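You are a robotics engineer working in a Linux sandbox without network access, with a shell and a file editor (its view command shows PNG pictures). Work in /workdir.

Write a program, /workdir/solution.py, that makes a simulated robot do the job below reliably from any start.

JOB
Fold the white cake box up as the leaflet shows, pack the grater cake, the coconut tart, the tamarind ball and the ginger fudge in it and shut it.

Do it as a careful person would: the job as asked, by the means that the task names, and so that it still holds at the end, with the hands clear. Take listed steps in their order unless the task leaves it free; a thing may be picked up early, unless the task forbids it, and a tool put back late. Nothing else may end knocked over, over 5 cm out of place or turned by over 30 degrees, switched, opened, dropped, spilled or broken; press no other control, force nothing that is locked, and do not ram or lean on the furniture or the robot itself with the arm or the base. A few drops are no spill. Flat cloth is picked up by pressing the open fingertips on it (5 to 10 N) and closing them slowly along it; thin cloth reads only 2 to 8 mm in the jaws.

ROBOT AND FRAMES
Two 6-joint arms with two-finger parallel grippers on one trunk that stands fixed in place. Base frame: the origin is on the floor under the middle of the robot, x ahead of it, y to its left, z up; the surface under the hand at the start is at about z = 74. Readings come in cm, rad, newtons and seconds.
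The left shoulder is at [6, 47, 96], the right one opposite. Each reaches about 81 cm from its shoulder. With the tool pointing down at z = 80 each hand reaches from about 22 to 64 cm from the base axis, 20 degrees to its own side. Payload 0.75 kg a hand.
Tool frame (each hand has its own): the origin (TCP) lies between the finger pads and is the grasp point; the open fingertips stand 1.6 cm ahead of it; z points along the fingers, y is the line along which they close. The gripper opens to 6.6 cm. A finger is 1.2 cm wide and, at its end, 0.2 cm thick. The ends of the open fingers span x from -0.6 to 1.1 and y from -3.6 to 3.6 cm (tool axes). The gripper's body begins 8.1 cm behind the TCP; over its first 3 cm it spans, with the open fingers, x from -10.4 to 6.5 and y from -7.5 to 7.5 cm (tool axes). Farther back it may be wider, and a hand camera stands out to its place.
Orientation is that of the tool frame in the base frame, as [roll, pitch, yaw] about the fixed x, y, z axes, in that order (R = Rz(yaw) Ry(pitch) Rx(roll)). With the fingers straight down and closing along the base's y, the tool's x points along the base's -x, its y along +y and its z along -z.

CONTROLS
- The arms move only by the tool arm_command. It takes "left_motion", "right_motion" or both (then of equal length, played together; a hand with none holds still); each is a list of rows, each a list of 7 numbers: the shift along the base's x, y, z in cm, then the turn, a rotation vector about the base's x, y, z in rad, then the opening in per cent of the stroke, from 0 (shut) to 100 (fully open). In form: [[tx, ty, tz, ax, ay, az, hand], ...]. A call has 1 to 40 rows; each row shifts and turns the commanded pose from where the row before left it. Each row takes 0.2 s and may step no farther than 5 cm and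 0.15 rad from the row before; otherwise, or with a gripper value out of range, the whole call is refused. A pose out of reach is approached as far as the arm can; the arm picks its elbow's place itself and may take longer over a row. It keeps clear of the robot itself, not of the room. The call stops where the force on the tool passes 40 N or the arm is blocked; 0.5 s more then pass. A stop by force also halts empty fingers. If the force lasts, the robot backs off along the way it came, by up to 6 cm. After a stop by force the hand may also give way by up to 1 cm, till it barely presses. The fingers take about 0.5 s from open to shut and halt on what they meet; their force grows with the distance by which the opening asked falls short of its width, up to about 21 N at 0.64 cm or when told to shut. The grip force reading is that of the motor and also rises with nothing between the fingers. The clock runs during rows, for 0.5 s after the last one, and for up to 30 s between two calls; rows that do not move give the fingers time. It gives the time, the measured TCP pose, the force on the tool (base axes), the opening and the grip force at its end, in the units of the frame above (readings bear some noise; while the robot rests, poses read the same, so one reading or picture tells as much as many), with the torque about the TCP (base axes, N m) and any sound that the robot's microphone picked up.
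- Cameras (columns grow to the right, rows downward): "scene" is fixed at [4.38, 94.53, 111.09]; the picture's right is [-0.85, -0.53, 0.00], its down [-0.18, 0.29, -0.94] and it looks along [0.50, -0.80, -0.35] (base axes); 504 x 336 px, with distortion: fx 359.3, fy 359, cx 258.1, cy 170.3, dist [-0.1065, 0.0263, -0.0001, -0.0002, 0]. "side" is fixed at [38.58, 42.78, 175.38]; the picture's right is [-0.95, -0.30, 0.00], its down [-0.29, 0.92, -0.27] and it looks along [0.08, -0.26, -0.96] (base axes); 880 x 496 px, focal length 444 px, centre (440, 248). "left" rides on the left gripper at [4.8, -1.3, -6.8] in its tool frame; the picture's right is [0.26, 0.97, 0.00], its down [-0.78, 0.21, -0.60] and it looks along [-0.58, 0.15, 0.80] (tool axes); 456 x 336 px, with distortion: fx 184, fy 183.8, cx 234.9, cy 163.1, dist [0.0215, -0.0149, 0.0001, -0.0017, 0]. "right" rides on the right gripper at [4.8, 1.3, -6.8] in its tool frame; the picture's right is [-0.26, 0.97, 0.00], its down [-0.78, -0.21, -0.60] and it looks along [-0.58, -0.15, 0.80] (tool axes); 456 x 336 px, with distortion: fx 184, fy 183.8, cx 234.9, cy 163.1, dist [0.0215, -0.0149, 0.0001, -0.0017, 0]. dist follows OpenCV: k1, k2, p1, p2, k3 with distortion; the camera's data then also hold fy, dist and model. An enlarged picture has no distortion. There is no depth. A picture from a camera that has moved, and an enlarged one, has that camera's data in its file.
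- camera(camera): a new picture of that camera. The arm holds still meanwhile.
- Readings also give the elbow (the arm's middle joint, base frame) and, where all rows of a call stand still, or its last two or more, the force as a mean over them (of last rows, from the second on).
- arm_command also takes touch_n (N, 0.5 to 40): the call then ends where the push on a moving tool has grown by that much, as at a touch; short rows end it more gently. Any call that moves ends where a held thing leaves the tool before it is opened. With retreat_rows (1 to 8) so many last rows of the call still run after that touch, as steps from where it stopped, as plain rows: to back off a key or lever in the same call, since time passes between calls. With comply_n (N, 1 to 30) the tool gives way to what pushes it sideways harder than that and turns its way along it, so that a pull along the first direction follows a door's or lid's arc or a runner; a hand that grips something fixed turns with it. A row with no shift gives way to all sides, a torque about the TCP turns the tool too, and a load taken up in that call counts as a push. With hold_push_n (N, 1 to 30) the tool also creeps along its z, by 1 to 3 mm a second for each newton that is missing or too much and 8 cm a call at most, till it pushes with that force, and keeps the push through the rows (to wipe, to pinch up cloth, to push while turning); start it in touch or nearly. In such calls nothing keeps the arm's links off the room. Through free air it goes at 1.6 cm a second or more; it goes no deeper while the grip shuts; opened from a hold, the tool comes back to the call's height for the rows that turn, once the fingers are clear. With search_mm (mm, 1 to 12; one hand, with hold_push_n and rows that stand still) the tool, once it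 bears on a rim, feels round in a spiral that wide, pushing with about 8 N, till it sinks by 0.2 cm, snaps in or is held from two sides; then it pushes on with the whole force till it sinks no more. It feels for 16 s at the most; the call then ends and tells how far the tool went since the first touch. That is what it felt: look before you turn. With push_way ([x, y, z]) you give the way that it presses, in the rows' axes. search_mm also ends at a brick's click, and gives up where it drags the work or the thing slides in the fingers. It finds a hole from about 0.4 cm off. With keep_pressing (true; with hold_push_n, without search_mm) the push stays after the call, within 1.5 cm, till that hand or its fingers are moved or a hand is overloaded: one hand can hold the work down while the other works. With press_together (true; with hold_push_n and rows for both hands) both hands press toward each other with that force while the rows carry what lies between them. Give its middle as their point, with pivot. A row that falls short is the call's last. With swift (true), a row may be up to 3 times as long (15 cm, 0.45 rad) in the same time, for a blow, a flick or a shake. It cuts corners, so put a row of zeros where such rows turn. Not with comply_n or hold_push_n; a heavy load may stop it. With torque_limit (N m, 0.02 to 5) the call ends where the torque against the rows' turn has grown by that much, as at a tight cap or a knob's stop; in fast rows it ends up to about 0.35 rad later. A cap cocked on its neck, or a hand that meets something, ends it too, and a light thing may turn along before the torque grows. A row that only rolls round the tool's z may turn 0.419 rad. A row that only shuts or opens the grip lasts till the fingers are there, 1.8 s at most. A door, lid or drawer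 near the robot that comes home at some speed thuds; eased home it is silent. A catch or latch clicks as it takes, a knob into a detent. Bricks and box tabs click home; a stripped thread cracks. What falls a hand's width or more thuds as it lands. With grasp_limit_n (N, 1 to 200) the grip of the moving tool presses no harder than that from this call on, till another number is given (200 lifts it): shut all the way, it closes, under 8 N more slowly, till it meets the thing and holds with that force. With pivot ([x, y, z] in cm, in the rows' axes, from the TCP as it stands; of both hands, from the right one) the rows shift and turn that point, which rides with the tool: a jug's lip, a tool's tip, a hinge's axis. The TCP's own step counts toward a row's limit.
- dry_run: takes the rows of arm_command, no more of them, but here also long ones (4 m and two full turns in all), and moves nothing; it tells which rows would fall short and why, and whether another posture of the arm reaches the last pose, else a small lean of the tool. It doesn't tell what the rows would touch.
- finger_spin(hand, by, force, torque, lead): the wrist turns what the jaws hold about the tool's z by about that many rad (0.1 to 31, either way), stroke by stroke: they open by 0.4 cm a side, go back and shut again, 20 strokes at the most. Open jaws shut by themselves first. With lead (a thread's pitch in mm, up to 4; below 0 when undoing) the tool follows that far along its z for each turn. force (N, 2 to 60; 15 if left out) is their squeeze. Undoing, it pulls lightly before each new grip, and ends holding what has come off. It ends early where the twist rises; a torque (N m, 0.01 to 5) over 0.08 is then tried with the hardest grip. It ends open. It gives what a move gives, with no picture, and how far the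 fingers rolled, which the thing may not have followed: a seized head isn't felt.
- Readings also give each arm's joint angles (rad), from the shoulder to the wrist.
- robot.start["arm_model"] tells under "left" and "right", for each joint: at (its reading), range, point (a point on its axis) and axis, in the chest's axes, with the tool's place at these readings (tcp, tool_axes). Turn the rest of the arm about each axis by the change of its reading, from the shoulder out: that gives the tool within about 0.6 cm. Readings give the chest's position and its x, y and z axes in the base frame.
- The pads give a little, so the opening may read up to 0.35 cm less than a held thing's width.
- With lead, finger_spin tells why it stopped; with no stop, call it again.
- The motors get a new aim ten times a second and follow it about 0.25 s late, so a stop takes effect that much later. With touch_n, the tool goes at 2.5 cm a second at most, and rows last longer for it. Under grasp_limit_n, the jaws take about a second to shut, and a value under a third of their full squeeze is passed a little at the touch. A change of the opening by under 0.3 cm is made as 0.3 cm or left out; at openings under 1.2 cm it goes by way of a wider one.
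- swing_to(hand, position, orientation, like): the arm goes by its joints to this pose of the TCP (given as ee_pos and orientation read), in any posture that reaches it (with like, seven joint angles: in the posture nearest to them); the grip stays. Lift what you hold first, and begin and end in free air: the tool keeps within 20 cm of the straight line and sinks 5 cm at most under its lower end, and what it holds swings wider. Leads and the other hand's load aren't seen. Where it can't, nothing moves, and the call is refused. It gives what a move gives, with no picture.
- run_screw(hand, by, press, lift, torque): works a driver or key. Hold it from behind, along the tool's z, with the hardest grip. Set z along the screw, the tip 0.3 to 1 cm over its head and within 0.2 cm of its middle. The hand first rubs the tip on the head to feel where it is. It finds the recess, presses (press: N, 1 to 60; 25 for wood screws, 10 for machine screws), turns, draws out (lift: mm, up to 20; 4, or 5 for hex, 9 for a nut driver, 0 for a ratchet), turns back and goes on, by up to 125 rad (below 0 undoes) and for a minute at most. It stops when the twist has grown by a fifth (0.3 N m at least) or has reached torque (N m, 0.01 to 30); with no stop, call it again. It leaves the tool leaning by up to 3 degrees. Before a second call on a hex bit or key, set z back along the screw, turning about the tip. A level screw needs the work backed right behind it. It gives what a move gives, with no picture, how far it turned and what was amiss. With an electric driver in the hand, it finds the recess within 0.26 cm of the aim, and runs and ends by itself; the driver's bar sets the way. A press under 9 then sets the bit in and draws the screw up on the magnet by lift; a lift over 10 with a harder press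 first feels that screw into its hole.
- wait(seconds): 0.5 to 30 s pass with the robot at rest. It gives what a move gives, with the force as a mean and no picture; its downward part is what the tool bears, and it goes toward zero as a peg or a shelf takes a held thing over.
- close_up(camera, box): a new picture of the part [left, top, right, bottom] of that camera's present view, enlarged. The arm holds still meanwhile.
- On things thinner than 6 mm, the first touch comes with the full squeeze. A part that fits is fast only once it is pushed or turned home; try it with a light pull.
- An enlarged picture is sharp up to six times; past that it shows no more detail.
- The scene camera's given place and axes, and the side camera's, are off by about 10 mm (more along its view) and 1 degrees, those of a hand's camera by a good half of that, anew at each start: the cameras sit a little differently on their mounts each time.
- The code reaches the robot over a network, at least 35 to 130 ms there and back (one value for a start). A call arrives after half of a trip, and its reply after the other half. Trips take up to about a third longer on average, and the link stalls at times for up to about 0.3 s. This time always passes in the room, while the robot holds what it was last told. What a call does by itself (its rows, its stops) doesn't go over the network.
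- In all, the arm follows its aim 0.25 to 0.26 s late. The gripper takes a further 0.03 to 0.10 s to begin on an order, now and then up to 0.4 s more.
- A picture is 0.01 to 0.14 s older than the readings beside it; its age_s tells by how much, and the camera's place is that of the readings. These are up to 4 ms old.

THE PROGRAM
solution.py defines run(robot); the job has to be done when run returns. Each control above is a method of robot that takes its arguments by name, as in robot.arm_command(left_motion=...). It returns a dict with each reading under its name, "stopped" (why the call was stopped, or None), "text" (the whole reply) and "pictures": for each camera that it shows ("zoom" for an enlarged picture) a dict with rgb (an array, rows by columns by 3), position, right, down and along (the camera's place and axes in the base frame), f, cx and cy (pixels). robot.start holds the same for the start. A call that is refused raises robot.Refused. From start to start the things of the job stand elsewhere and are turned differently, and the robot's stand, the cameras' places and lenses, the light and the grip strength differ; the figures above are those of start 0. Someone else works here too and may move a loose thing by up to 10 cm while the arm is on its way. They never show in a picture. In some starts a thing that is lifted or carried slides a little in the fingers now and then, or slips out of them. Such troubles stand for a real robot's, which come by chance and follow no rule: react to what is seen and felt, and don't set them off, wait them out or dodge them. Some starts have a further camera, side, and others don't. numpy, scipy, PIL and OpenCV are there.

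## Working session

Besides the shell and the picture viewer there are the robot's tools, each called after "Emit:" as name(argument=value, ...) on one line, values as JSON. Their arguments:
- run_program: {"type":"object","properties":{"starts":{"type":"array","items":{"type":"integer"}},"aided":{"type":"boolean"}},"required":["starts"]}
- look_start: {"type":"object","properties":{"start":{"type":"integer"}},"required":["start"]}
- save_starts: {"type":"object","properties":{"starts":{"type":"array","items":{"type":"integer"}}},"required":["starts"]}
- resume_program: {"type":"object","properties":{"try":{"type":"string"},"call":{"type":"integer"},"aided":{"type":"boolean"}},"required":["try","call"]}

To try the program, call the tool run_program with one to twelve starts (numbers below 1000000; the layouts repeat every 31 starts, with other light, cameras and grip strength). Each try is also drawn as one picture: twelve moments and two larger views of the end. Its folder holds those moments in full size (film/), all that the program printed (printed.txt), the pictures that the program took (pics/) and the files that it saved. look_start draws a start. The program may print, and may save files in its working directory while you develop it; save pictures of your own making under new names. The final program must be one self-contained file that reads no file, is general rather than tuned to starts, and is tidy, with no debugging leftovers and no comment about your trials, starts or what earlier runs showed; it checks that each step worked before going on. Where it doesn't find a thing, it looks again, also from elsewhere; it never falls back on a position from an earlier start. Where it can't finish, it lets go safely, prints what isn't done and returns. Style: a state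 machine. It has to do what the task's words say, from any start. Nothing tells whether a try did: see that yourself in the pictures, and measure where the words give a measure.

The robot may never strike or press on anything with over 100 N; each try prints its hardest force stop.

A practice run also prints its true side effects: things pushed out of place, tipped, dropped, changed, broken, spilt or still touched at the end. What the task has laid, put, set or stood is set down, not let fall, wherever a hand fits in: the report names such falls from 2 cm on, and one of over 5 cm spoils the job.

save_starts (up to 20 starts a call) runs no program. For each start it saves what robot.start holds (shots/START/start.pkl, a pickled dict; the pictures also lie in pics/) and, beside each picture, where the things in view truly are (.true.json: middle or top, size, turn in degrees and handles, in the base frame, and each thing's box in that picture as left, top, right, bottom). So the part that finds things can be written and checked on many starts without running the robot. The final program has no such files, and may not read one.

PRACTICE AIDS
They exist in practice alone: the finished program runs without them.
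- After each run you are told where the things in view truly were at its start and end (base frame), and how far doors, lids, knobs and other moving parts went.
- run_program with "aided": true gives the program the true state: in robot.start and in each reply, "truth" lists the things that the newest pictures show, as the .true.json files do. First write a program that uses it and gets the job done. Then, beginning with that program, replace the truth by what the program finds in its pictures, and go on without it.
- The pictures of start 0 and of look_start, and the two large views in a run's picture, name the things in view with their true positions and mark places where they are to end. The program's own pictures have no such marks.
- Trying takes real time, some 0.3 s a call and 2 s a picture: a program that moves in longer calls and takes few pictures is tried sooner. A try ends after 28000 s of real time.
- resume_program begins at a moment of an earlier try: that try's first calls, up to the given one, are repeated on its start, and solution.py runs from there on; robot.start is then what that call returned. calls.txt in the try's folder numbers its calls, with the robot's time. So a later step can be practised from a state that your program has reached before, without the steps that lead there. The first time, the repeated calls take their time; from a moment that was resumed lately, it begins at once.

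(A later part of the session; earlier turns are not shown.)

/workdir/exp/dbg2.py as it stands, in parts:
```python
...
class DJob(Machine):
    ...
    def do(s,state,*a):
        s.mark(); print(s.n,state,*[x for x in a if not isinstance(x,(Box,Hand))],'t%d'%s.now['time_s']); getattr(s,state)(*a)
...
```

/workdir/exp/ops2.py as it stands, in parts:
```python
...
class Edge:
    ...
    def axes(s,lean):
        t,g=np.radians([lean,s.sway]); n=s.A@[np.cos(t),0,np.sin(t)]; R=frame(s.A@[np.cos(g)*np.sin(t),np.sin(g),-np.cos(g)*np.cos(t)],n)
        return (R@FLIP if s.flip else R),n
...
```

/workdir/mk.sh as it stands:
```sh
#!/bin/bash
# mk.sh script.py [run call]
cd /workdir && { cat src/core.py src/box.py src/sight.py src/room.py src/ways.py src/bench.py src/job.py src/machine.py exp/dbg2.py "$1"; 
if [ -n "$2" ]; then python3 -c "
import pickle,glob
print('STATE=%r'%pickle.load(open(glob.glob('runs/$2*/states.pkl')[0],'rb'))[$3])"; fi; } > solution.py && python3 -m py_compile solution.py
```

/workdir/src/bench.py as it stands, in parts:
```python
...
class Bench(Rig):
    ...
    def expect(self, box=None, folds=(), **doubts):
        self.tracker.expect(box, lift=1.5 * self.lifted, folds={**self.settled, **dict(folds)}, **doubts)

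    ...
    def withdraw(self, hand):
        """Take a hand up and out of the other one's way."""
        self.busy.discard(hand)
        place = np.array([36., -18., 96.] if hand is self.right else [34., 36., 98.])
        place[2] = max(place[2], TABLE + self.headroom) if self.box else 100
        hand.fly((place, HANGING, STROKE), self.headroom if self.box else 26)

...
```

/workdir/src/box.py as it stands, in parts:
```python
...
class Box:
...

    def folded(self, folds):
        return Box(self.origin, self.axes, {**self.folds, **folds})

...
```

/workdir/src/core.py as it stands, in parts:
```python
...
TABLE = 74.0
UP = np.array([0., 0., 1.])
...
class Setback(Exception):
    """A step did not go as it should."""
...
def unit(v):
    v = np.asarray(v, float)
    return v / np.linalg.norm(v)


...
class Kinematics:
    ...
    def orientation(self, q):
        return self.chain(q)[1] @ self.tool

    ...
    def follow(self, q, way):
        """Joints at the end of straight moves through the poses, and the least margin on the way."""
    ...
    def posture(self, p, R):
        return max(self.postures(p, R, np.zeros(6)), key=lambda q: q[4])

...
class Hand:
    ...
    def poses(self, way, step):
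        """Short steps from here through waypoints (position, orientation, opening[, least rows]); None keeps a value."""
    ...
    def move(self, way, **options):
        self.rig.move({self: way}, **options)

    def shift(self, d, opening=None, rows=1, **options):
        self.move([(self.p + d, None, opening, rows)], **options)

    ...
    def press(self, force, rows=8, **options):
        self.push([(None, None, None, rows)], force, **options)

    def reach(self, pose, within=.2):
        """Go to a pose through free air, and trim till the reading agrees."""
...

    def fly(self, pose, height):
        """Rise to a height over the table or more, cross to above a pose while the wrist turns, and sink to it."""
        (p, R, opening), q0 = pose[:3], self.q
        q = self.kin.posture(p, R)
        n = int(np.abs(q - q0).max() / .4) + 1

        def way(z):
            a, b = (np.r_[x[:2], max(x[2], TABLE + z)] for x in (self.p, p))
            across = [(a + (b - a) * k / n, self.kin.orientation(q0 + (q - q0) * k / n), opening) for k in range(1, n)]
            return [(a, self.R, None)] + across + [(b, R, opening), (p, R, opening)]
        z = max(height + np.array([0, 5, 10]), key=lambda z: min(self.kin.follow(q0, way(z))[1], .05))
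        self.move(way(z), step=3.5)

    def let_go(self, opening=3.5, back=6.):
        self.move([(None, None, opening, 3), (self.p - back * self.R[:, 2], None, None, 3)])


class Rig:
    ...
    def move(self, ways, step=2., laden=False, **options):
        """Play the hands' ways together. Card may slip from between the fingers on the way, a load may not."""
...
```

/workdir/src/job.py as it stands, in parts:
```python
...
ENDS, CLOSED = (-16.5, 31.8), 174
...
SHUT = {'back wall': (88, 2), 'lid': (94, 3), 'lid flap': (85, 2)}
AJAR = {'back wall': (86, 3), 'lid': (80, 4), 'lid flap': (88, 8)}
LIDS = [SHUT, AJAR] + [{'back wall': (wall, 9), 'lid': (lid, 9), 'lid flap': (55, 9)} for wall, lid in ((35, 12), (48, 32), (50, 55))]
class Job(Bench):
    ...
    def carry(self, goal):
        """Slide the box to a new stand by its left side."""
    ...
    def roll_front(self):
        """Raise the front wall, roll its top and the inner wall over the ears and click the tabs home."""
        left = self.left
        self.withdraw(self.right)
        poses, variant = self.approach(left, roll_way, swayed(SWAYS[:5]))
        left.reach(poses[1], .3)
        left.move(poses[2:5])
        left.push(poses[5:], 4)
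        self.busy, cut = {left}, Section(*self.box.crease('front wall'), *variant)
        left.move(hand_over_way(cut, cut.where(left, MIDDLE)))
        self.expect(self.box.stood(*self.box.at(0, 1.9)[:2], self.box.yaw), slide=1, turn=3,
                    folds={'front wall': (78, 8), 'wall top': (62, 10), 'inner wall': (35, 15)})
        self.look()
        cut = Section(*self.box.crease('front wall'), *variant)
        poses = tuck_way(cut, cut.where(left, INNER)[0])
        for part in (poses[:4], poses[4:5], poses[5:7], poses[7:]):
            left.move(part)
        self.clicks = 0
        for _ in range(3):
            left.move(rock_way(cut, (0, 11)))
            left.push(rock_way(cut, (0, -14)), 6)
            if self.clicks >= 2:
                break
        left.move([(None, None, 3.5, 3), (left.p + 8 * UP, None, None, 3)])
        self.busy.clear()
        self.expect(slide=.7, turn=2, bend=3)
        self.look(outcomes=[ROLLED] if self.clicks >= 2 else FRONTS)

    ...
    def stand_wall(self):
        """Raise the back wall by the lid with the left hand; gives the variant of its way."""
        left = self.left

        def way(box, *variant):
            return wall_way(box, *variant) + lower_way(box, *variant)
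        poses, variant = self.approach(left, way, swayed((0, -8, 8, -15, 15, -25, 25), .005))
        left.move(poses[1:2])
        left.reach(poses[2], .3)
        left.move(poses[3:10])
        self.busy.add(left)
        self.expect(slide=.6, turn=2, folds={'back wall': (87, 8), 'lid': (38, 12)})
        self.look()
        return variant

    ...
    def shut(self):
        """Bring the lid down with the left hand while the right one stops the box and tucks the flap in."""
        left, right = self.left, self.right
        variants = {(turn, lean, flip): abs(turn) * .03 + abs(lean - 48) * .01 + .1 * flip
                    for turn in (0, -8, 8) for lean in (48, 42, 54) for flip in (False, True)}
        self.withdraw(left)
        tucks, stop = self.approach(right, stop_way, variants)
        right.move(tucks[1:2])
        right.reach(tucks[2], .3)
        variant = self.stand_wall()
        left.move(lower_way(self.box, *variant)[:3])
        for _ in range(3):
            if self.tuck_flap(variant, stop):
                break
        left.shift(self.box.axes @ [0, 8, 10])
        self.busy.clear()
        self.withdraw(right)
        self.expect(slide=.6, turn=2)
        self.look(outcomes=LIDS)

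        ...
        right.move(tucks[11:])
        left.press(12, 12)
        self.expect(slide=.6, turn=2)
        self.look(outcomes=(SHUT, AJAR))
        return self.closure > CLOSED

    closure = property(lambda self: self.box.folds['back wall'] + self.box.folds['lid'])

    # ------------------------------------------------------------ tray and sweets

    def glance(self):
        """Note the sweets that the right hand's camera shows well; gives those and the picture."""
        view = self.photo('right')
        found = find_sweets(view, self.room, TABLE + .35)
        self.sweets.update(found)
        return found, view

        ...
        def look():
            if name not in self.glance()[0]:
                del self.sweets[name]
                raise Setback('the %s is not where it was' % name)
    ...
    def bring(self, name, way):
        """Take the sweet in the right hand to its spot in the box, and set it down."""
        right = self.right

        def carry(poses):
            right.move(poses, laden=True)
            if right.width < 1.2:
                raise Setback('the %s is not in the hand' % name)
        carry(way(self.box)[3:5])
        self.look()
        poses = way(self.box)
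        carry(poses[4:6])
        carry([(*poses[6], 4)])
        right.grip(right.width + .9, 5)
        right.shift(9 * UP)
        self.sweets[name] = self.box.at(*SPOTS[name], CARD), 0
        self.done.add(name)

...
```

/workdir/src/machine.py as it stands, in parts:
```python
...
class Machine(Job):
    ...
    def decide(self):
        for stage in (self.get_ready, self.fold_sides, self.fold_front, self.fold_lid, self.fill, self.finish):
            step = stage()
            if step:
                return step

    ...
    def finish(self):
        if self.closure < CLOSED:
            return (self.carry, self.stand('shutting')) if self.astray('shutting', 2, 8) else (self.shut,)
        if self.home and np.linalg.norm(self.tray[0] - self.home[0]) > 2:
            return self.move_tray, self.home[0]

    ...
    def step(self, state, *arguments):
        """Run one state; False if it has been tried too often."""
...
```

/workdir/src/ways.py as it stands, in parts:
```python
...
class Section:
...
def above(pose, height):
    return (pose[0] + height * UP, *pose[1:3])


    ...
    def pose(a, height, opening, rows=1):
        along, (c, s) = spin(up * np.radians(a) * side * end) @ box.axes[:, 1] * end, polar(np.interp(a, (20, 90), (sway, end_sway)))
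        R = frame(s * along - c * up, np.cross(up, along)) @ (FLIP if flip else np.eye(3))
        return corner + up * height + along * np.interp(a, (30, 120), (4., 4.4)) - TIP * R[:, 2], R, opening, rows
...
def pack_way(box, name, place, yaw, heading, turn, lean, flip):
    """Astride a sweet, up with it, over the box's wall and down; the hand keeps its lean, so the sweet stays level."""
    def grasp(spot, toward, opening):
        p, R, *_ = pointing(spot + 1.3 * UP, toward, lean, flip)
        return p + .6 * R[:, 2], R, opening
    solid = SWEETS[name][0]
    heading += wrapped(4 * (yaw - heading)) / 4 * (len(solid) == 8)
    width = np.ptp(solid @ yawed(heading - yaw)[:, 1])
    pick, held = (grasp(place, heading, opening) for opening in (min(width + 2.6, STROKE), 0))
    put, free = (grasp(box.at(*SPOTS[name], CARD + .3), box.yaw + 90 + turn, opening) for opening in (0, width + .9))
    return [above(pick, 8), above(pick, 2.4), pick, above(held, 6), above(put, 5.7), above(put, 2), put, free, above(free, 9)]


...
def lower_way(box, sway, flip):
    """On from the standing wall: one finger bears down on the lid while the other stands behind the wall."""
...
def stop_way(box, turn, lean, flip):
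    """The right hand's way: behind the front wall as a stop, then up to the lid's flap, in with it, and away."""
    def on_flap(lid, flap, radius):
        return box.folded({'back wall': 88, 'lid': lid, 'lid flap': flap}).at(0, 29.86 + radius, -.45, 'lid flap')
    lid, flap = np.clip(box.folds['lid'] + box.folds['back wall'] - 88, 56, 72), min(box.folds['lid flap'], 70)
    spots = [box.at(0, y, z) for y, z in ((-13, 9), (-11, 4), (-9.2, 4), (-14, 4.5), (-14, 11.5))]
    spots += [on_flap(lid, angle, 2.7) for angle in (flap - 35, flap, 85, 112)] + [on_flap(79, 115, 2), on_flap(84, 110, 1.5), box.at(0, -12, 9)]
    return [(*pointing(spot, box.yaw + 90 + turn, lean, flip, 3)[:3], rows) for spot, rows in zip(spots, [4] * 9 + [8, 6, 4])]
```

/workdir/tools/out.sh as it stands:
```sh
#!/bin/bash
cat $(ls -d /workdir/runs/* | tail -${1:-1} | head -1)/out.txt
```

```bash
cd /workdir; python3 - <<'E'
import re
def sub(f,a,b):
    s=open('src/'+f).read(); assert s.count(a)==1,(f,a,s.count(a)); open('src/'+f,'w').write(s.replace(a,b))
sub('ways.py',"above(held, 6), above(put, 5.7)","above(held, 8), above(put, 7.5)")
sub('ways.py',"""    lid, flap = np.clip(box.folds['lid'] + box.folds['back wall'] - 88, 56, 72), min(box.folds['lid flap'], 70)
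""","""    lid, flap = np.clip(box.closure - 92, 58, 64) if box.closure < 163 else 78, min(box.folds['lid flap'], 70)
""")
sub('box.py',"""
    def folded(self, folds):""","""    closure = property(lambda self: self.folds['back wall'] + self.folds['lid'])

    def folded(self, folds):""")
s=open('src/job.py').read()
a=s.index("        left.move(lower_way(self.box, *variant)[:3])"); b=s.index("    # ------------------------------------------------------------ tray and sweets")
s=s[:a]+'''        left.move(lower_way(self.box, *variant)[:4])
        self.expect(slide=.6, turn=2, folds={'back wall': (88, 2), 'lid': (max(61, self.box.folds['lid']), 6), 'lid flap': (60, 6)})
        self.look()
        if self.box.folds['back wall'] < 78 or self.box.closure < 138:
            raise Setback('the lid did not come down as it should')
        for _ in range(3):
            self.tuck_flap(lower_way(self.box, *variant), stop_way(self.box, *stop))
            if self.box.closure > CLOSED:
                break
        left.shift(self.box.axes @ [0, 8, 10])
        self.busy.clear()
        self.withdraw(right)
        self.expect(slide=.6, turn=2)
        self.look(outcomes=LIDS)

    def tuck_flap(self, lowers, tucks):
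        """Turn the flap of the half open lid in over the front wall, and press the lid home."""
        left, right = self.left, self.right
        right.move(tucks[3:5])
        right.move(tucks[5:9])
        self.move({left: lowers[4:], right: tucks[9:11]})
        right.move(tucks[11:])
        left.press(12, 12)
        self.expect(slide=.6, turn=2)
        self.look(outcomes=(SHUT, AJAR))

'''+s[b:]
open('src/job.py','w').write(s)
sub('job.py',"folds={'back wall': (87, 8), 'lid': (38, 12)})","folds={'back wall': (87, 8), 'lid': (max(34, self.box.folds['lid']), 12)})")
sub('job.py',"""        poses = way(self.box)
        carry(poses[4:6])
""","""        poses = way(self.box)
        if right.kin.follow(right.q, poses[4:])[1] < -.05:
            raise Setback('the box is out of reach')
        carry(poses[4:6])
""")
s=open('src/machine.py').read().replace('self.closure','self.box.closure'); open('src/machine.py','w').write(s)
s=open('src/core.py').read()
a=s.index("    def fly(self"); b=s.index("    def let_go(self")
s=s[:a]+'''    def flight(self, pose, height):
        """The way up to a height over the table or more, across to above a pose while the wrist turns, and down to it."""
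        (p, R, opening), q0 = pose[:3], self.q
        q = self.kin.posture(p, R)
        n = int(np.abs(q - q0).max() / .4) + 1

        def way(z):
            a, b = (np.r_[x[:2], max(x[2], TABLE + z)] for x in (self.p, p))
            across = [(a + (b - a) * k / n, self.kin.orientation(q0 + (q - q0) * k / n), opening) for k in range(1, n)]
            return [(a, self.R, None)] + across + [(b, R, opening), (p, R, opening)]
        return max(map(way, height + np.array([0, 5, 10])), key=lambda poses: min(self.kin.follow(q0, poses)[1], .05))

    def fly(self, pose, height):
        """Go to a pose over everything; an arm that sticks at the end of its reach draws in and tries again."""
        for _ in range(3):
            self.move(self.flight(pose, height), step=3.5)
            if np.linalg.norm(pose[0] - self.p) < 5:
                return
            self.shift(3 * unit(self.kin.shoulder - self.p) + 2 * UP)
        raise Setback('the %s hand did not get through' % self.name)

'''+s[b:]
open('src/core.py','w').write(s)
E
cat > exp/s1.py <<'E'
def script(j):
    global stop_way
    real=stop_way; n=[0]
    def bad(box,*a):
        if 140<box.closure<163 and n[0]==0:
            n[0]=1; clip=np.clip
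            np.clip=lambda x,a,b:71 if (a,b)==(58,64) else clip(x,a,b)
            try: return real(box,*a)
            finally: np.clip=clip
        return real(box,*a)
    stop_way=bad
    j.verbose='lr'
    j.do('shut')
E
./mk.sh exp/s1.py 171_start19 598
```

```text
(no output)
```

Emit:
resume_program(try="171_start19", call=598, aided=true)

```text
start 19: the program ran to its end; ended at 1011 s after 42 calls; force stops 0; side effects: none; picture: runs/172_start19/film.png
truly, at the start (base frame, cm): white cake box middle [54.5, 26.5, 74.1], turned -25.0 degrees; grater cake middle [52.3, -13.0, 75.5], turned 70.0 degrees; white cake box inside top [54.5, 26.7, 74.3], turned -25.0 degrees; coconut tart middle [55.6, -5.7, 75.4], turned 66.0 degrees; tamarind ball middle [44.7, -9.6, 75.7], turned 66.0 degrees; ginger fudge middle [47.9, -2.3, 75.4], turned 146.0 degrees; white cake box left front ear middle [40.1, 20.8, 74.1], turned to -0.0 degrees (shut 90.0, open 0.0); white cake box left side middle [44.8, 31.0, 74.1], turned to 0.0 degrees (shut 90.0, open 0.0); white cake box front wall middle [49.8, 16.4, 74.1], turned to -0.0 degrees (shut 90.0, open 0.0); white cake box wall top middle [48.6, 13.9, 74.1], turned to -0.0 degrees (shut 90.0, open 0.0); white cake box inner wall middle [47.5, 11.4, 74.1], turned to 0.0 degrees (shut 90.0, open 0.0); white cake box left back ear middle [49.5, 41.0, 74.1], turned to 0.0 degrees (shut 90.0, open 0.0); white cake box right front ear middle [59.4, 11.9, 74.1], turned to -0.0 degrees (shut 90.0, open 0.0); white cake box back wall middle [59.1, 36.6, 74.1], turned to -0.0 degrees (shut 90.0, open 0.0); white cake box right side middle [64.1, 22.1, 74.1], turned to 0.0 degrees (shut 90.0, open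 0.0); cooling tray middle [50.1, -7.6, 74.6], turned 66.0 degrees
truly, at the end (base frame, cm): white cake box middle [36.1, 12.0, 74.1], turned -13.0 degrees; grater cake middle [40.1, 13.9, 75.4], turned 78.0 degrees; white cake box inside top [36.2, 12.2, 74.3], turned -13.0 degrees; coconut tart middle [32.5, 9.4, 75.3], turned 93.0 degrees; tamarind ball middle [38.4, 7.8, 75.6], turned 93.0 degrees; ginger fudge middle [34.0, 15.6, 75.3], turned 168.0 degrees; white cake box lid middle [38.2, 21.3, 85.9], turned to 53.1 degrees (shut 90.0, open 0.0); white cake box left lid wing middle [30.7, 21.1, 85.7], turned to 101.9 degrees (shut 90.0, open 0.0); white cake box right lid wing middle [45.0, 17.8, 85.7], turned to 102.1 degrees (shut 90.0, open 0.0); white cake box lid flap middle [37.4, 17.7, 95.1], turned to 32.8 degrees (shut 90.0, open 0.0); white cake box back wall middle [38.4, 21.9, 76.1], turned to 52.3 degrees (shut 90.0, open 0.0); white cake box left back ear middle [32.7, 21.5, 76.6], turned to 87.2 degrees (shut 90.0, open 0.0); white cake box right back ear middle [43.3, 19.0, 76.6], turned to 87.7 degrees (shut 90.0, open 0.0); white cake box left side middle [28.2, 13.8, 76.6], turned to 89.4 degrees (shut 90.0, open 0.0); white cake box right side middle [44.1, 10.2, 76.6], turned to 89.6 degrees (shut 90.0, open 0.0); white cake box wall top middle [34.3, 3.9, 79.1], turned to 81.4 degrees (shut 90.0, open 0.0)
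truly, parts that move: white cake box left front ear turns from 90 (shut) to 0 (open) degrees: -0 at the start, -62 to 156.3 on the way, 89.6 at the end; white cake box left side turns from 90 (shut) to 0 (open) degrees: 0 at the start, 0 to 157.9 on the way, 89.4 at the end; white cake box front wall turns from 90 (shut) to 0 (open) degrees: -0 at the start, -6.9 to 90.6 on the way, 89.5 at the end; white cake box wall top turns from 90 (shut) to 0 (open) degrees: -0 at the start, -3.4 to 97.2 on the way, 81.4 at the end; white cake box inner wall turns from 90 (shut) to 0 (open) degrees: 0 at the start, -8.1 to 109 on the way, 97.6 at the end; white cake box left back ear turns from 90 (shut) to 0 (open) degrees: 0 at the start, -62.4 to 158.2 on the way, 87.2 at the end; white cake box right front ear turns from 90 (shut) to 0 (open) degrees: -0 at the start, -28.9 to 157.7 on the way, 89.6 at the end; white cake box back wall turns from 90 (shut) to 0 (open) degrees: -0 at the start, -2.7 to 90.5 on the way, 52.3 at the end
```

```bash
cd /workdir; tools/out.sh | tail -24 | cut -c1-150
```

```text
      606 4r r w2.89 (-1.4 -11.2 4.1) (1.5 -11.2 4.1) F -2 -7 5
      607 2r r w2.89 (-1.6 -9.2 3.7) (1.3 -9.2 3.7) F -3 -9 4
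      608 2r r w2.89 (-1.4 -9.1 3.8) (1.5 -9.1 3.8) F -1 -1 -4
      609 30r l w0.00 (-0.2 34.6 9.0) F 2 1 3
   613 0.84 0.3s (36.0 11.7 -13) d[-0.   0.2  0.1] 0
      614 2r l w0.00 (0.2 34.5 8.8) F 10 6 -5
      l [0, 0] m0.35
      615 3r l w0.00 (-0.1 34.1 5.5) F 1 2 3
      616 2r l w0.00 (-0.0 32.0 3.6) F 2 2 4
      617 22r l w0.00 (0.3 7.5 6.8) F -1 4 -6
   621 0.78 2.9s (36.1 11.6 -13) d[-0.   0.2  0.1] -0 bwall=94/90 lid=28/31
      622 21r l w6.59 (0.1 9.1 4.2) (0.1 3.7 8.0) F -8 5 5
   626 0.66 2.3s (36.1 11.4 -13) d[0.1 0.2 0. ] 0 lid=63/58
      627 8r r w2.89 (-1.5 -14.3 10.5) (1.4 -14.3 10.5) F 0 -1 -5
      628 16r r w2.89 (-1.5 -7.0 8.0) (1.4 -7.0 8.0) F -2 -11 3
      629 14r l w6.59 (0.2 8.8 3.0) (0.2 3.5 6.9) F 0 1 21
      629 14r r w2.89 (-1.5 -7.9 5.5) (1.4 -7.9 5.4) F 0 1 1
      630 4r r w2.89 (-1.5 -11.7 9.3) (1.4 -11.7 9.3) F 2 8 -7
      631 12rP l w6.59 (-0.1 8.9 1.4) (-0.2 3.6 5.2) F -5 1 16
   635 0.62 1.6s (36.1 11.5 -13) d[0.  0.2 0. ] 0 lid=90/88 flap=85/15
      636 7r l w6.59 (-0.3 17.1 10.4) (-0.2 11.7 14.2) F -1 -1 -6
      637 20r r w6.59 (7.1 -31.5 20.8) (5.7 -25.1 20.8) F 1 0 -6
   640 0.87 4.4s (36.2 12.2 -13) d[0.1 0.2 0.1] 0 inner=93/? bwall=53/52 lid=51/53 flap=38/33
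END 640
```

```bash
cd /workdir; sed -i 's/lambda x,a,b:71/lambda x,a,b:67.5/' exp/s1.py; ./mk.sh exp/s1.py 171_start19 598
```

```text
(no output)
```

Emit:
resume_program(try="171_start19", call=598, aided=true)

```text
start 19: the program ran to its end; ended at 1008 s after 41 calls; force stops 0; side effects: none; picture: runs/173_start19/film.png
truly, at the start (base frame, cm): white cake box middle [54.5, 26.5, 74.1], turned -25.0 degrees; grater cake middle [52.3, -13.0, 75.5], turned 70.0 degrees; white cake box inside top [54.5, 26.7, 74.3], turned -25.0 degrees; coconut tart middle [55.6, -5.7, 75.4], turned 66.0 degrees; tamarind ball middle [44.7, -9.6, 75.7], turned 66.0 degrees; ginger fudge middle [47.9, -2.3, 75.4], turned 146.0 degrees; white cake box left front ear middle [40.1, 20.8, 74.1], turned to -0.0 degrees (shut 90.0, open 0.0); white cake box left side middle [44.8, 31.0, 74.1], turned to 0.0 degrees (shut 90.0, open 0.0); white cake box front wall middle [49.8, 16.4, 74.1], turned to -0.0 degrees (shut 90.0, open 0.0); white cake box wall top middle [48.6, 13.9, 74.1], turned to -0.0 degrees (shut 90.0, open 0.0); white cake box inner wall middle [47.5, 11.4, 74.1], turned to 0.0 degrees (shut 90.0, open 0.0); white cake box left back ear middle [49.5, 41.0, 74.1], turned to 0.0 degrees (shut 90.0, open 0.0); white cake box right front ear middle [59.4, 11.9, 74.1], turned to -0.0 degrees (shut 90.0, open 0.0); white cake box back wall middle [59.1, 36.6, 74.1], turned to -0.0 degrees (shut 90.0, open 0.0); white cake box right side middle [64.1, 22.1, 74.1], turned to 0.0 degrees (shut 90.0, open 0.0); cooling tray middle [50.1, -7.6, 74.6], turned 66.0 degrees
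truly, at the end (base frame, cm): white cake box middle [36.1, 12.1, 74.1], turned -13.0 degrees; grater cake middle [40.0, 13.9, 75.4], turned 77.0 degrees; white cake box inside top [36.1, 12.3, 74.3], turned -13.0 degrees; coconut tart middle [32.4, 9.3, 75.3], turned 93.0 degrees; tamarind ball middle [38.3, 7.5, 75.6], turned 93.0 degrees; white cake box back wall middle [38.1, 20.7, 76.6], turned to 87.6 degrees (shut 90.0, open 0.0); white cake box right back ear middle [43.3, 19.1, 76.6], turned to 89.4 degrees (shut 90.0, open 0.0); white cake box left back ear middle [32.7, 21.5, 76.6], turned to 89.4 degrees (shut 90.0, open 0.0); white cake box lid middle [36.3, 12.8, 78.7], turned to 94.7 degrees (shut 90.0, open 0.0); white cake box right lid wing middle [43.3, 10.9, 76.8], turned to 102.3 degrees (shut 90.0, open 0.0); white cake box left lid wing middle [29.1, 14.2, 76.8], turned to 102.1 degrees (shut 90.0, open 0.0); white cake box right side middle [44.1, 10.3, 76.6], turned to 89.7 degrees (shut 90.0, open 0.0); white cake box left side middle [28.1, 14.0, 76.6], turned to 89.7 degrees (shut 90.0, open 0.0); white cake box wall top middle [34.2, 4.0, 79.1], turned to 81.7 degrees (shut 90.0, open 0.0); white cake box lid flap middle [34.4, 4.8, 76.4], turned to 85.1 degrees (shut 90.0, open 0.0); white cake box inner wall middle [34.3, 4.4, 76.7], turned to 97.4 degrees (shut 90.0, open 0.0)
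truly, parts that move: white cake box left front ear turns from 90 (shut) to 0 (open) degrees: -0 at the start, -0 to 90 on the way, 89.6 at the end; white cake box left side turns from 90 (shut) to 0 (open) degrees: 0 at the start, 0 to 89.7 on the way, 89.7 at the end; white cake box front wall turns from 90 (shut) to 0 (open) degrees: -0 at the start, -0 to 90.5 on the way, 89.5 at the end; white cake box wall top turns from 90 (shut) to 0 (open) degrees: -0 at the start, -0 to 81.7 on the way, 81.7 at the end; white cake box inner wall turns from 90 (shut) to 0 (open) degrees: 0 at the start, 0 to 98 on the way, 97.4 at the end; white cake box left back ear turns from 90 (shut) to 0 (open) degrees: 0 at the start, 0 to 90.2 on the way, 89.4 at the end; white cake box right front ear turns from 90 (shut) to 0 (open) degrees: -0 at the start, -0 to 89.6 on the way, 89.6 at the end; white cake box back wall turns from 90 (shut) to 0 (open) degrees: -0 at the start, -0 to 90.5 on the way, 87.6 at the end
```

```bash
cd /workdir; tools/out.sh | tail -19 | cut -c1-150
```

```text
      613 2r l w0.00 (-0.0 34.6 8.7) F 9 6 -6
      l [0, 0] m0.35
      614 3r l w0.00 (0.0 34.0 5.4) F 2 2 4
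      615 2r l w0.00 (-0.1 32.0 3.6) F 2 1 3
      616 22r l w0.00 (0.2 7.5 6.7) F -2 4 -5
   620 0.82 1.4s (36.1 11.5 -13) d[0.  0.2 0.1] -0 bwall=92/90 lid=31/31
      621 21r l w6.59 (0.2 9.2 4.3) (0.1 3.7 8.0) F -8 5 5
   625 0.76 2.3s (36.1 11.4 -13) d[-0.   0.1  0. ] -0 lid=58/58
      626 8r r w3.00 (-1.4 -14.0 11.6) (1.6 -14.0 11.6) F -1 0 -5
      627 16r r w3.00 (-1.5 -6.8 9.0) (1.5 -6.8 9.0) F -2 -11 4
      628 14r l w6.59 (-0.3 9.4 1.8) (-0.3 4.0 5.6) F -2 1 8
      628 14r r w3.00 (-1.7 -7.8 5.8) (1.3 -7.8 5.8) F 0 2 2
      629 4r r w3.00 (-1.5 -11.7 8.8) (1.5 -11.7 8.8) F 3 10 -6
      630 12rP l w6.59 (-0.2 9.2 1.0) (-0.3 3.8 4.8) F -3 2 16
   634 0.78 1.6s (36.2 11.9 -13) d[0.1 0.1 0.1] 0 lid=93/93 flap=85/87
      635 7r l w6.59 (-0.2 16.7 10.2) (-0.2 11.3 14.0) F 0 -1 -6
      636 21r r w6.59 (7.6 -31.9 21.0) (6.0 -25.5 21.0) F 0 1 -5
   639 0.91 4.3s (36.1 12.3 -13) d[0.  0.2 0.1] 0
END 639
```

```bash
cd /workdir; cat > exp/s1.py <<'E'
def script(j):
    real=j.tuck_flap; n=[0]
    def bad(lowers,tucks):
        n[0]+=1
        if n[0]==1:
            tucks=[(p[0]-j.box.axes[:,1]*1.1*(8<=k<11),*p[1:]) for k,p in enumerate(tucks)]
        return real(lowers,tucks)
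    j.tuck_flap=bad
    j.verbose='lr'
    j.do('shut')
E
./mk.sh exp/s1.py 171_start19 598
```

```text
(no output)
```

Emit:
resume_program(try="171_start19", call=598, aided=true)

```text
start 19: the program ran to its end; ended at 1008 s after 41 calls; force stops 0; side effects: none; picture: runs/174_start19/film.png
truly, at the start (base frame, cm): white cake box middle [54.5, 26.5, 74.1], turned -25.0 degrees; grater cake middle [52.3, -13.0, 75.5], turned 70.0 degrees; white cake box inside top [54.5, 26.7, 74.3], turned -25.0 degrees; coconut tart middle [55.6, -5.7, 75.4], turned 66.0 degrees; tamarind ball middle [44.7, -9.6, 75.7], turned 66.0 degrees; ginger fudge middle [47.9, -2.3, 75.4], turned 146.0 degrees; white cake box left front ear middle [40.1, 20.8, 74.1], turned to -0.0 degrees (shut 90.0, open 0.0); white cake box left side middle [44.8, 31.0, 74.1], turned to 0.0 degrees (shut 90.0, open 0.0); white cake box front wall middle [49.8, 16.4, 74.1], turned to -0.0 degrees (shut 90.0, open 0.0); white cake box wall top middle [48.6, 13.9, 74.1], turned to -0.0 degrees (shut 90.0, open 0.0); white cake box inner wall middle [47.5, 11.4, 74.1], turned to 0.0 degrees (shut 90.0, open 0.0); white cake box left back ear middle [49.5, 41.0, 74.1], turned to 0.0 degrees (shut 90.0, open 0.0); white cake box right front ear middle [59.4, 11.9, 74.1], turned to -0.0 degrees (shut 90.0, open 0.0); white cake box back wall middle [59.1, 36.6, 74.1], turned to -0.0 degrees (shut 90.0, open 0.0); white cake box right side middle [64.1, 22.1, 74.1], turned to 0.0 degrees (shut 90.0, open 0.0); cooling tray middle [50.1, -7.6, 74.6], turned 66.0 degrees
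truly, at the end (base frame, cm): white cake box middle [36.0, 11.4, 74.1], turned -13.0 degrees; grater cake middle [40.0, 13.1, 75.4], turned 77.0 degrees; white cake box inside top [36.0, 11.6, 74.3], turned -13.0 degrees; coconut tart middle [32.3, 8.6, 75.3], turned 92.0 degrees; tamarind ball middle [38.2, 6.9, 75.6], turned 92.0 degrees; ginger fudge middle [33.9, 14.8, 75.3], turned 167.0 degrees; white cake box lid middle [38.2, 20.7, 85.9], turned to 52.9 degrees (shut 90.0, open 0.0); white cake box left lid wing middle [30.7, 20.6, 85.7], turned to 102.4 degrees (shut 90.0, open 0.0); white cake box right lid wing middle [44.9, 17.2, 85.7], turned to 102.6 degrees (shut 90.0, open 0.0); white cake box lid flap middle [37.3, 17.0, 94.6], turned to 49.1 degrees (shut 90.0, open 0.0); white cake box back wall middle [38.4, 21.3, 76.1], turned to 52.0 degrees (shut 90.0, open 0.0); white cake box left back ear middle [32.7, 20.9, 76.6], turned to 87.2 degrees (shut 90.0, open 0.0); white cake box right back ear middle [43.2, 18.4, 76.6], turned to 87.7 degrees (shut 90.0, open 0.0); white cake box left side middle [28.1, 13.4, 76.6], turned to 89.4 degrees (shut 90.0, open 0.0); white cake box right side middle [44.0, 9.5, 76.6], turned to 89.6 degrees (shut 90.0, open 0.0); white cake box wall top middle [34.1, 3.3, 79.1], turned to 81.8 degrees (shut 90.0, open 0.0)
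truly, parts that move: white cake box left front ear turns from 90 (shut) to 0 (open) degrees: -0 at the start, -0 to 89.7 on the way, 89.6 at the end; white cake box left side turns from 90 (shut) to 0 (open) degrees: 0 at the start, 0 to 89.4 on the way, 89.4 at the end; white cake box front wall turns from 90 (shut) to 0 (open) degrees: -0 at the start, -0 to 90.1 on the way, 89.5 at the end; white cake box wall top turns from 90 (shut) to 0 (open) degrees: -0 at the start, -0 to 81.8 on the way, 81.8 at the end; white cake box inner wall turns from 90 (shut) to 0 (open) degrees: 0 at the start, 0 to 98 on the way, 97.3 at the end; white cake box left back ear turns from 90 (shut) to 0 (open) degrees: 0 at the start, 0 to 90.1 on the way, 87.2 at the end; white cake box right front ear turns from 90 (shut) to 0 (open) degrees: -0 at the start, -0 to -0 on the way, -0 at the end; white cake box back wall turns from 90 (shut) to 0 (open) degrees: -0 at the start, -0 to 90.5 on the way, 52 at the end
```

```bash
cd /workdir; tools/out.sh | tail -19 | cut -c1-150
```

```text
      613 2r l w0.00 (0.0 34.7 8.7) F 10 6 -5
      l [0, 0] m0.35
      614 3r l w0.00 (-0.0 34.0 5.4) F 2 2 4
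      615 2r l w0.00 (-0.0 32.0 3.6) F 2 1 4
      616 22r l w0.00 (0.2 7.6 6.8) F -2 4 -6
   620 0.81 1.2s (36.0 11.5 -13) d[0.  0.3 0.1] 0 bwall=91/90 lid=30/31
      621 21r l w6.59 (0.2 9.1 4.2) (0.1 3.7 8.0) F -8 5 5
   625 0.76 2.2s (36.0 11.4 -13) d[0.1 0.1 0. ] -0 lid=59/58
      626 8r r w2.89 (-1.3 -14.0 11.5) (1.5 -14.0 11.5) F -1 -1 -6
      627 16r r w2.89 (-1.6 -7.0 11.6) (1.3 -7.0 11.7) F 1 1 4
      628 14r l w6.59 (-0.4 9.3 1.8) (-0.3 3.9 5.6) F -1 0 8
      628 14r r w2.89 (-1.5 -8.8 5.9) (1.4 -8.8 5.9) F 0 3 3
      629 4r r w2.89 (-1.4 -11.8 8.7) (1.5 -11.8 8.6) F 2 9 -7
      630 12rP l w6.59 (-0.3 9.1 1.5) (-0.3 3.7 5.3) F -7 2 16
   634 0.57 1.5s (36.0 11.4 -13) d[0.  0.2 0.1] 0 lid=91/87 flap=85/32
      635 7r l w6.59 (-0.3 17.3 10.6) (-0.2 11.9 14.4) F -1 -1 -6
      636 20r r w6.59 (7.5 -31.4 21.0) (6.0 -25.0 21.0) F 0 0 -6
   639 0.90 4.4s (36.0 11.6 -13) d[0.  0.2 0. ] -0 bwall=53/52 lid=52/53 flap=51/49
END 639
```

```bash
cd /workdir; for r in 171_start12 171_start15 171_start19; do awk '/ roll_front /{f=1} / seat_front /{f=0} f' runs/$r/trace.txt | cut -c1-150 | tail -n +7; done; echo; cat runs/170_start10/out.txt | cut -c1-150
```

```text
377 4r l w4.96 (-0.1 -16.0 6.1) (-0.1 -11.3 7.9) F 14 -16 -2
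378 12r l w0.17 (-0.1 -10.0 8.7) F 11 -8 -2
379 10rP l w0.20 (0.1 -4.5 6.9) F -10 1 8
380 19r l w0.00 (0.5 -4.1 6.0) F 10 -6 1
383 0.87 1.5s (40.5 23.0 -13) d[ 0.3 -0.3  0.1] -1 fwall=76/76 top=65/67 inner=28/26
384 16r l w5.54 (0.0 -11.4 3.7) (0.0 -6.1 5.4) F -10 8 3
385 5r l w3.64 (-0.1 -9.0 3.7) (-0.1 -5.6 5.1) F 4 -4 6
386 10r STOP l w2.58 (0.1 -8.8 3.4) (0.1 -6.2 3.6) F -5 2 3
387 10r l w2.92 (0.1 -8.9 1.2) (0.1 -6.0 1.2) F 4 -2 8
388 12r l w0.82 (0.2 -8.8 1.0) (0.2 -8.0 1.2) F -8 6 6
389 12rP l w1.39 (0.3 -9.3 1.1) (0.3 -8.0 0.8) F 9 -4 10
! 389 heard: click, click
390 7r l w3.50 (-0.1 -9.9 7.8) (-0.1 -6.5 6.9) F -3 0 -6
393 0.90 0.2s (40.2 23.1 -13) d[ 0.3 -0.2  0.1] -1 fwall=90/90 top=75/80 inner=102/99 bwall=10/9 Rside=89/90
332 4r l w5.00 (-0.2 -16.1 5.8) (-0.3 -11.4 7.7) F 12 -15 -3
333 12r l w0.17 (-0.0 -10.0 8.7) F 10 -8 -1
334 10rP l w0.17 (-0.1 -4.6 6.8) F -9 -1 7
335 19r l w0.00 (0.7 -4.1 5.9) F 11 -8 0
338 0.87 1.6s (40.0 23.1 -12) d[-0.6  0.2  0.1] 1 fwall=67/67 top=67/68 inner=41/35
339 16r l w5.49 (-0.1 -11.4 3.7) (-0.1 -6.2 5.4) F -9 9 3
340 5r l w3.67 (-0.1 -9.1 3.7) (-0.1 -5.7 5.1) F 1 -2 5
341 10r STOP l w2.62 (0.2 -8.8 3.3) (0.1 -6.2 3.5) F -4 3 -2
342 10r l w2.97 (-0.1 -8.9 1.2) (-0.1 -5.9 1.1) F 1 -1 6
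343 12r l w0.84 (0.2 -8.8 1.0) (0.2 -8.0 1.2) F -8 7 6
344 12rP l w1.44 (0.4 -9.4 1.1) (0.4 -8.0 0.8) F 10 -6 9
! 344 heard: click, click
345 7r l w3.46 (-0.2 -10.1 7.8) (-0.2 -6.7 7.0) F -3 1 -5
348 0.92 0.2s (40.2 23.1 -12) d[-0.5  0.3  0.1] 1 fwall=90/90 top=79/80 inner=102/99
338 4r l w5.00 (-0.1 -15.7 6.0) (-0.1 -11.1 7.8) F 13 -16 -4
339 2r l w5.00 (-0.0 -16.2 6.0) (-0.0 -11.5 7.9) F -12 13 0
340 12r l w0.18 (0.2 -10.1 8.3) F 10 -8 -3
341 10rP l w0.18 (0.0 -4.7 6.8) F -8 0 8
342 19r l w0.00 (0.6 -4.1 5.8) F 11 -7 -2
345 0.88 1.6s (39.7 21.1 -13) d[-0.1  0.   0.1] -0 fwall=91/90 top=56/54 inner=30/32
346 16r l w5.55 (0.0 -9.6 3.9) (0.0 -4.3 5.5) F -10 8 4
347 5r l w3.66 (0.0 -9.0 3.7) (0.0 -5.6 5.1) F -10 9 6
348 10r l w2.63 (0.1 -8.6 3.0) (0.1 -6.0 3.2) F 10 -7 0
349 10r l w3.00 (-0.3 -9.1 1.1) (-0.3 -6.1 1.0) F 1 -1 7
350 12r l w0.85 (0.1 -8.8 1.0) (0.1 -8.0 1.1) F -9 9 5
351 12rP l w1.44 (0.3 -9.4 0.9) (0.3 -8.1 0.5) F 8 -5 11
! 351 heard: click, click
352 7r l w3.48 (-0.1 -10.1 7.5) (-0.1 -6.7 6.7) F 1 -1 -7
355 0.93 0.2s (39.7 21.3 -14) d[-0.1 -0.   0. ] -0 top=77/81 inner=99/98

347 roll_front t504
       >  fwall=46 top=4 inner=8 Rside=86 Lside=90 [39.6 20.8]
      350  l w5.00 (-0.0 -18.4 11.6) (0.0 -13.8 13.5) F -15 17 -1
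       >  fwall=46 top=4 inner=8 Rside=86 Lside=90 [39.6 20.8]
   354 0.79 1.9s (39.5 20.6 -12) d[-0.1 -0.2  0.1] 0 fwall=50/46 inner=-0/8 bwall=7/? lid=9/? Lside=91/90 Lfear=88/87 Lbear=85/85 Rside=86/86 Rfear=88
      355  l w5.00 (0.0 -18.7 12.2) (0.0 -14.1 14.1) F -11 11 -2
       >  fwall=46 top=4 inner=8 Rside=86 Lside=90 [39.6 20.8]
      l [0, 0] m0.27
      357  l w5.00 (0.1 -16.0 6.0) (0.1 -11.3 7.9) F 14 -16 -3
       >  fwall=46 top=4 inner=8 Rside=86 Lside=90 [39.6 20.8]
      359  l w0.18 (0.0 -10.2 8.6) F 12 -9 -3
       >  fwall=67 top=8 inner=14 Rside=86 Lside=90 [39.6 21.2]
      361  l w0.18 (0.1 -4.6 6.9) F -8 -1 7
       >  fwall=90 top=36 inner=28 Rside=86 Lside=90 [39.7 21.4]
      363  l w0.00 (0.6 -4.1 6.0) F 11 -6 -3
       >  fwall=86 top=64 inner=24 Rside=86 Lside=90 [39.8 20.6]
   367 0.81 1.5s (39.6 20.5 -13) d[-0.2 -0.1  0.1] -0 fwall=86/86 top=60/64 inner=28/24
      368  l w5.47 (0.1 -9.1 3.9) (0.1 -3.9 5.6) F -9 8 4
       >  fwall=76 top=78 inner=22 Rside=87 Lside=90 [39.6 21.6]
      370  l w3.70 (0.1 -8.7 3.8) (0.1 -5.2 5.2) F -10 10 7
       >  fwall=75 top=82 inner=22 Rside=88 Lside=90 [39.6 21.7]
      372  l w2.84 (0.2 -9.0 4.0) (0.2 -6.2 4.2) F 5 -1 10
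       >  fwall=80 top=43 inner=87 Rside=90 Lside=90 [39.6 21.1]
      374  l w2.91 (-0.7 -9.0 0.2) (-0.7 -6.1 0.2) F -1 1 16
       >  fwall=88 top=69 inner=86 Rside=89 Lside=90 [38.8 20.5]
      376  l w0.81 (0.0 -8.8 0.3) (0.0 -8.0 0.5) F -10 9 2
       >  fwall=90 top=70 inner=110 Rside=88 Lside=90 [39.6 20.4]
      378  l w1.46 (0.4 -9.6 0.6) (0.4 -8.2 0.3) F -1 -3 10
       >  fwall=91 top=71 inner=109 Rside=88 Lside=90 [39.9 20.2]
      380  l w0.82 (0.1 -8.6 0.3) (0.1 -7.8 0.4) F -7 6 9
       >  fwall=90 top=69 inner=111 Rside=88 Lside=90 [39.5 20.6]
      382  l w1.41 (0.1 -9.2 0.6) (0.1 -7.8 0.2) F 8 -7 12
       >  fwall=91 top=73 inner=107 Rside=88 Lside=90 [39.6 20.7]
      384  l w0.82 (-0.0 -8.6 0.2) (-0.0 -7.8 0.4) F -6 5 8
       >  fwall=90 top=71 inner=109 Rside=88 Lside=90 [39.5 20.6]
      386  l w1.42 (0.0 -9.2 0.6) (0.0 -7.8 0.2) F 8 -6 10
       >  fwall=91 top=74 inner=106 Rside=89 Lside=90 [39.5 20.7]
      388  l w3.46 (-0.4 -9.7 7.0) (-0.4 -6.3 6.2) F -2 0 -8
       >  fwall=90 top=73 inner=106 Rside=89 Lside=90 [39.4 21.7]
   392 0.74 2.0s (39.2 21.6 -14) d[-0.2 -0.1  0. ] 0 fwall=109/90 top=78/73 inner=100/106
END 392
```

```bash
cd /workdir; python3 - <<'E'
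def sub(f,a,b):
    s=open('src/'+f).read(); assert s.count(a)==1,(f,a,s.count(a)); open('src/'+f,'w').write(s.replace(a,b))
sub('job.py',"""        for part in (poses[:4], poses[4:5], poses[5:7], poses[7:]):
            left.move(part)
""","""        for part in (poses[:4], poses[4:5], poses[5:7], poses[7:]):
            left.move(part)
        left.reach(poses[-1], .4)
""")
E
cat > exp/r1.py <<'E'
def script(j):
    j.verbose='l'; j.until='raise_wing'
    while 'front seated' not in j.done and j.step(*j.decide()): pass
E
./mk.sh exp/r1.py 169_start10 347
```

```text
(no output)
```

Emit:
resume_program(try="169_start10", call=347, aided=true)

```text
start 10: the program ran to its end; ended at 564 s after 37 calls; force stops 0; side effects: sweet tray was pushed out of place; picture: runs/175_start10/film.png
truly, at the start (base frame, cm): white cake box middle [47.7, 29.3, 74.1], turned 35.0 degrees; grater cake middle [43.5, 1.4, 75.5], turned -133.0 degrees; white cake box inside top [47.6, 29.5, 74.3], turned 35.0 degrees; coconut tart middle [37.7, -4.1, 75.4], turned -137.0 degrees; tamarind ball middle [49.3, -4.7, 75.7], turned -137.0 degrees; ginger fudge middle [43.5, -10.2, 75.4], turned -57.0 degrees; cooling tray middle [43.5, -4.4, 74.6], turned -137.0 degrees; white cake box left side middle [39.0, 23.2, 74.1], turned to 0.0 degrees (shut 90.0, open 0.0); white cake box back wall middle [41.3, 38.4, 74.1], turned to -0.0 degrees (shut 90.0, open 0.0); white cake box left back ear middle [32.7, 32.3, 74.1], turned to 0.0 degrees (shut 90.0, open 0.0); white cake box front wall middle [54.1, 20.2, 74.1], turned to -0.0 degrees (shut 90.0, open 0.0); white cake box left front ear middle [45.5, 14.0, 74.1], turned to -0.0 degrees (shut 90.0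, open 0.0); white cake box right side middle [56.4, 35.5, 74.1], turned to 0.0 degrees (shut 90.0, open 0.0); white cake box wall top middle [55.7, 18.0, 74.1], turned to -0.0 degrees (shut 90.0, open 0.0); white cake box right back ear middle [50.0, 44.5, 74.1], turned to 0.0 degrees (shut 90.0, open 0.0); white cake box inner wall middle [57.3, 15.7, 74.1], turned to 0.0 degrees (shut 90.0, open 0.0)
truly, at the end (base frame, cm): white cake box middle [39.8, 20.8, 74.1], turned -14.0 degrees; grater cake middle [50.4, -6.4, 75.5], turned -132.0 degrees; coconut tart middle [44.7, -12.0, 75.4], turned -136.0 degrees; tamarind ball middle [56.2, -12.4, 75.7], turned -136.0 degrees; ginger fudge middle [50.5, -18.0, 75.4], turned -56.0 degrees; white cake box wall top middle [37.9, 12.7, 79.1], turned to 82.2 degrees (shut 90.0, open 0.0); white cake box inner wall middle [38.0, 13.1, 76.7], turned to 96.9 degrees (shut 90.0, open 0.0); white cake box front wall middle [37.8, 12.4, 76.6], turned to 89.5 degrees (shut 90.0, open 0.0); white cake box right front ear middle [43.0, 11.5, 76.6], turned to 89.6 degrees (shut 90.0, open 0.0); white cake box left front ear middle [32.8, 14.0, 76.6], turned to 89.6 degrees (shut 90.0, open 0.0); white cake box left side middle [31.9, 22.8, 76.6], turned to 90.0 degrees (shut 90.0, open 0.0); white cake box right side middle [47.8, 18.9, 76.6], turned to 89.6 degrees (shut 90.0, open 0.0); white cake box right back ear middle [47.1, 27.8, 76.6], turned to 86.6 degrees (shut 90.0, open 0.0); white cake box left back ear middle [36.6, 30.5, 76.6], turned to 84.2 degrees (shut 90.0, open 0.0); white cake box back wall middle [42.5, 31.6, 74.5], turned to 7.4 degrees (shut 90.0, open 0.0); cooling tray middle [50.4, -12.2, 74.6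], turned -136.0 degrees
truly, parts that move: white cake box left side turns from 90 (shut) to 0 (open) degrees: 0 at the start, 0 to 90.3 on the way, 90 at the end; white cake box back wall turns from 90 (shut) to 0 (open) degrees: -0 at the start, -0 to 8.8 on the way, 7.4 at the end; white cake box left back ear turns from 90 (shut) to 0 (open) degrees: 0 at the start, 0 to 84.7 on the way, 84.2 at the end; white cake box front wall turns from 90 (shut) to 0 (open) degrees: -0 at the start, -0 to 90.5 on the way, 89.5 at the end; white cake box left front ear turns from 90 (shut) to 0 (open) degrees: -0 at the start, -0 to 90 on the way, 89.6 at the end; white cake box right side turns from 90 (shut) to 0 (open) degrees: 0 at the start, 0 to 90 on the way, 89.6 at the end; white cake box wall top turns from 90 (shut) to 0 (open) degrees: -0 at the start, -0 to 97 on the way, 82.2 at the end; white cake box right back ear turns from 90 (shut) to 0 (open) degrees: 0 at the start, 0 to 87 on the way, 86.6 at the end
```

```bash
cd /workdir; tools/out.sh | tail -n +7 | cut -c1-150; ./mk.sh exp/r1.py 169_start18 342
```

```text
      355 2r l w5.00 (0.0 -16.1 6.0) (0.0 -11.4 7.8) F -13 14 1
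      356 12r l w0.18 (-0.0 -10.1 8.4) F 12 -9 -3
      357 10rP l w0.18 (0.1 -4.7 6.8) F -9 1 8
      358 19r l w0.00 (0.5 -4.2 5.9) F 10 -6 -1
   361 0.84 1.5s (39.7 21.1 -13) d[-0.1 -0.2  0.1] -1 fwall=78/79 top=64/70 inner=30/24
      362 16r l w5.47 (0.2 -9.9 3.9) (0.2 -4.7 5.5) F -9 9 3
      363 5r l w3.61 (0.1 -9.0 3.9) (0.1 -5.6 5.3) F -8 9 4
      364 10r l w2.50 (-0.0 -8.5 2.9) (-0.0 -6.0 3.1) F 11 -6 1
      365 10r l w2.91 (-0.3 -8.7 0.6) (-0.4 -5.8 0.6) F -3 3 6
      366 2r l w2.96 (0.3 -9.0 1.0) (0.4 -6.0 1.0) F -3 3 -5
      367 12r l w0.83 (-0.3 -8.9 0.9) (-0.3 -8.1 1.0) F -9 8 1
      368 12rP l w1.48 (0.3 -9.8 0.8) (0.3 -8.4 0.4) F 8 -8 9
  ! 368 heard: click, click
      369 7r l w3.47 (0.0 -10.0 7.4) (-0.0 -6.6 6.5) F -1 0 -6
   372 0.82 0.2s (39.6 20.8 -14) d[-0.1 -0.2  0.1] -1 fwall=91/90 top=80/81 inner=103/98
372 seat_front t547
      373 18r l w0.00 (0.1 -8.3 12.2) F -11 8 0
   376 0.76 0.6s (39.6 20.9 -14) d[-0.1 -0.1  0. ] -1
      377 2r l w0.00 (-0.1 -8.1 11.9) F 12 -8 -2
      l [-104, 0, 0] m0.63
      378 3r l w0.00 (-0.2 -7.9 6.5) F 3 -2 5
      379 2r l w0.00 (0.1 -8.3 6.1) F -10 7 1
      380 27rP l w0.00 (0.5 -8.8 5.1) F -5 4 18
      381 5r l w0.00 (0.1 -8.4 12.6) F 0 0 -6
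   384 0.78 0.6s (39.7 20.7 -14) d[-0.1 -0.1  0. ] 0
END 384
```

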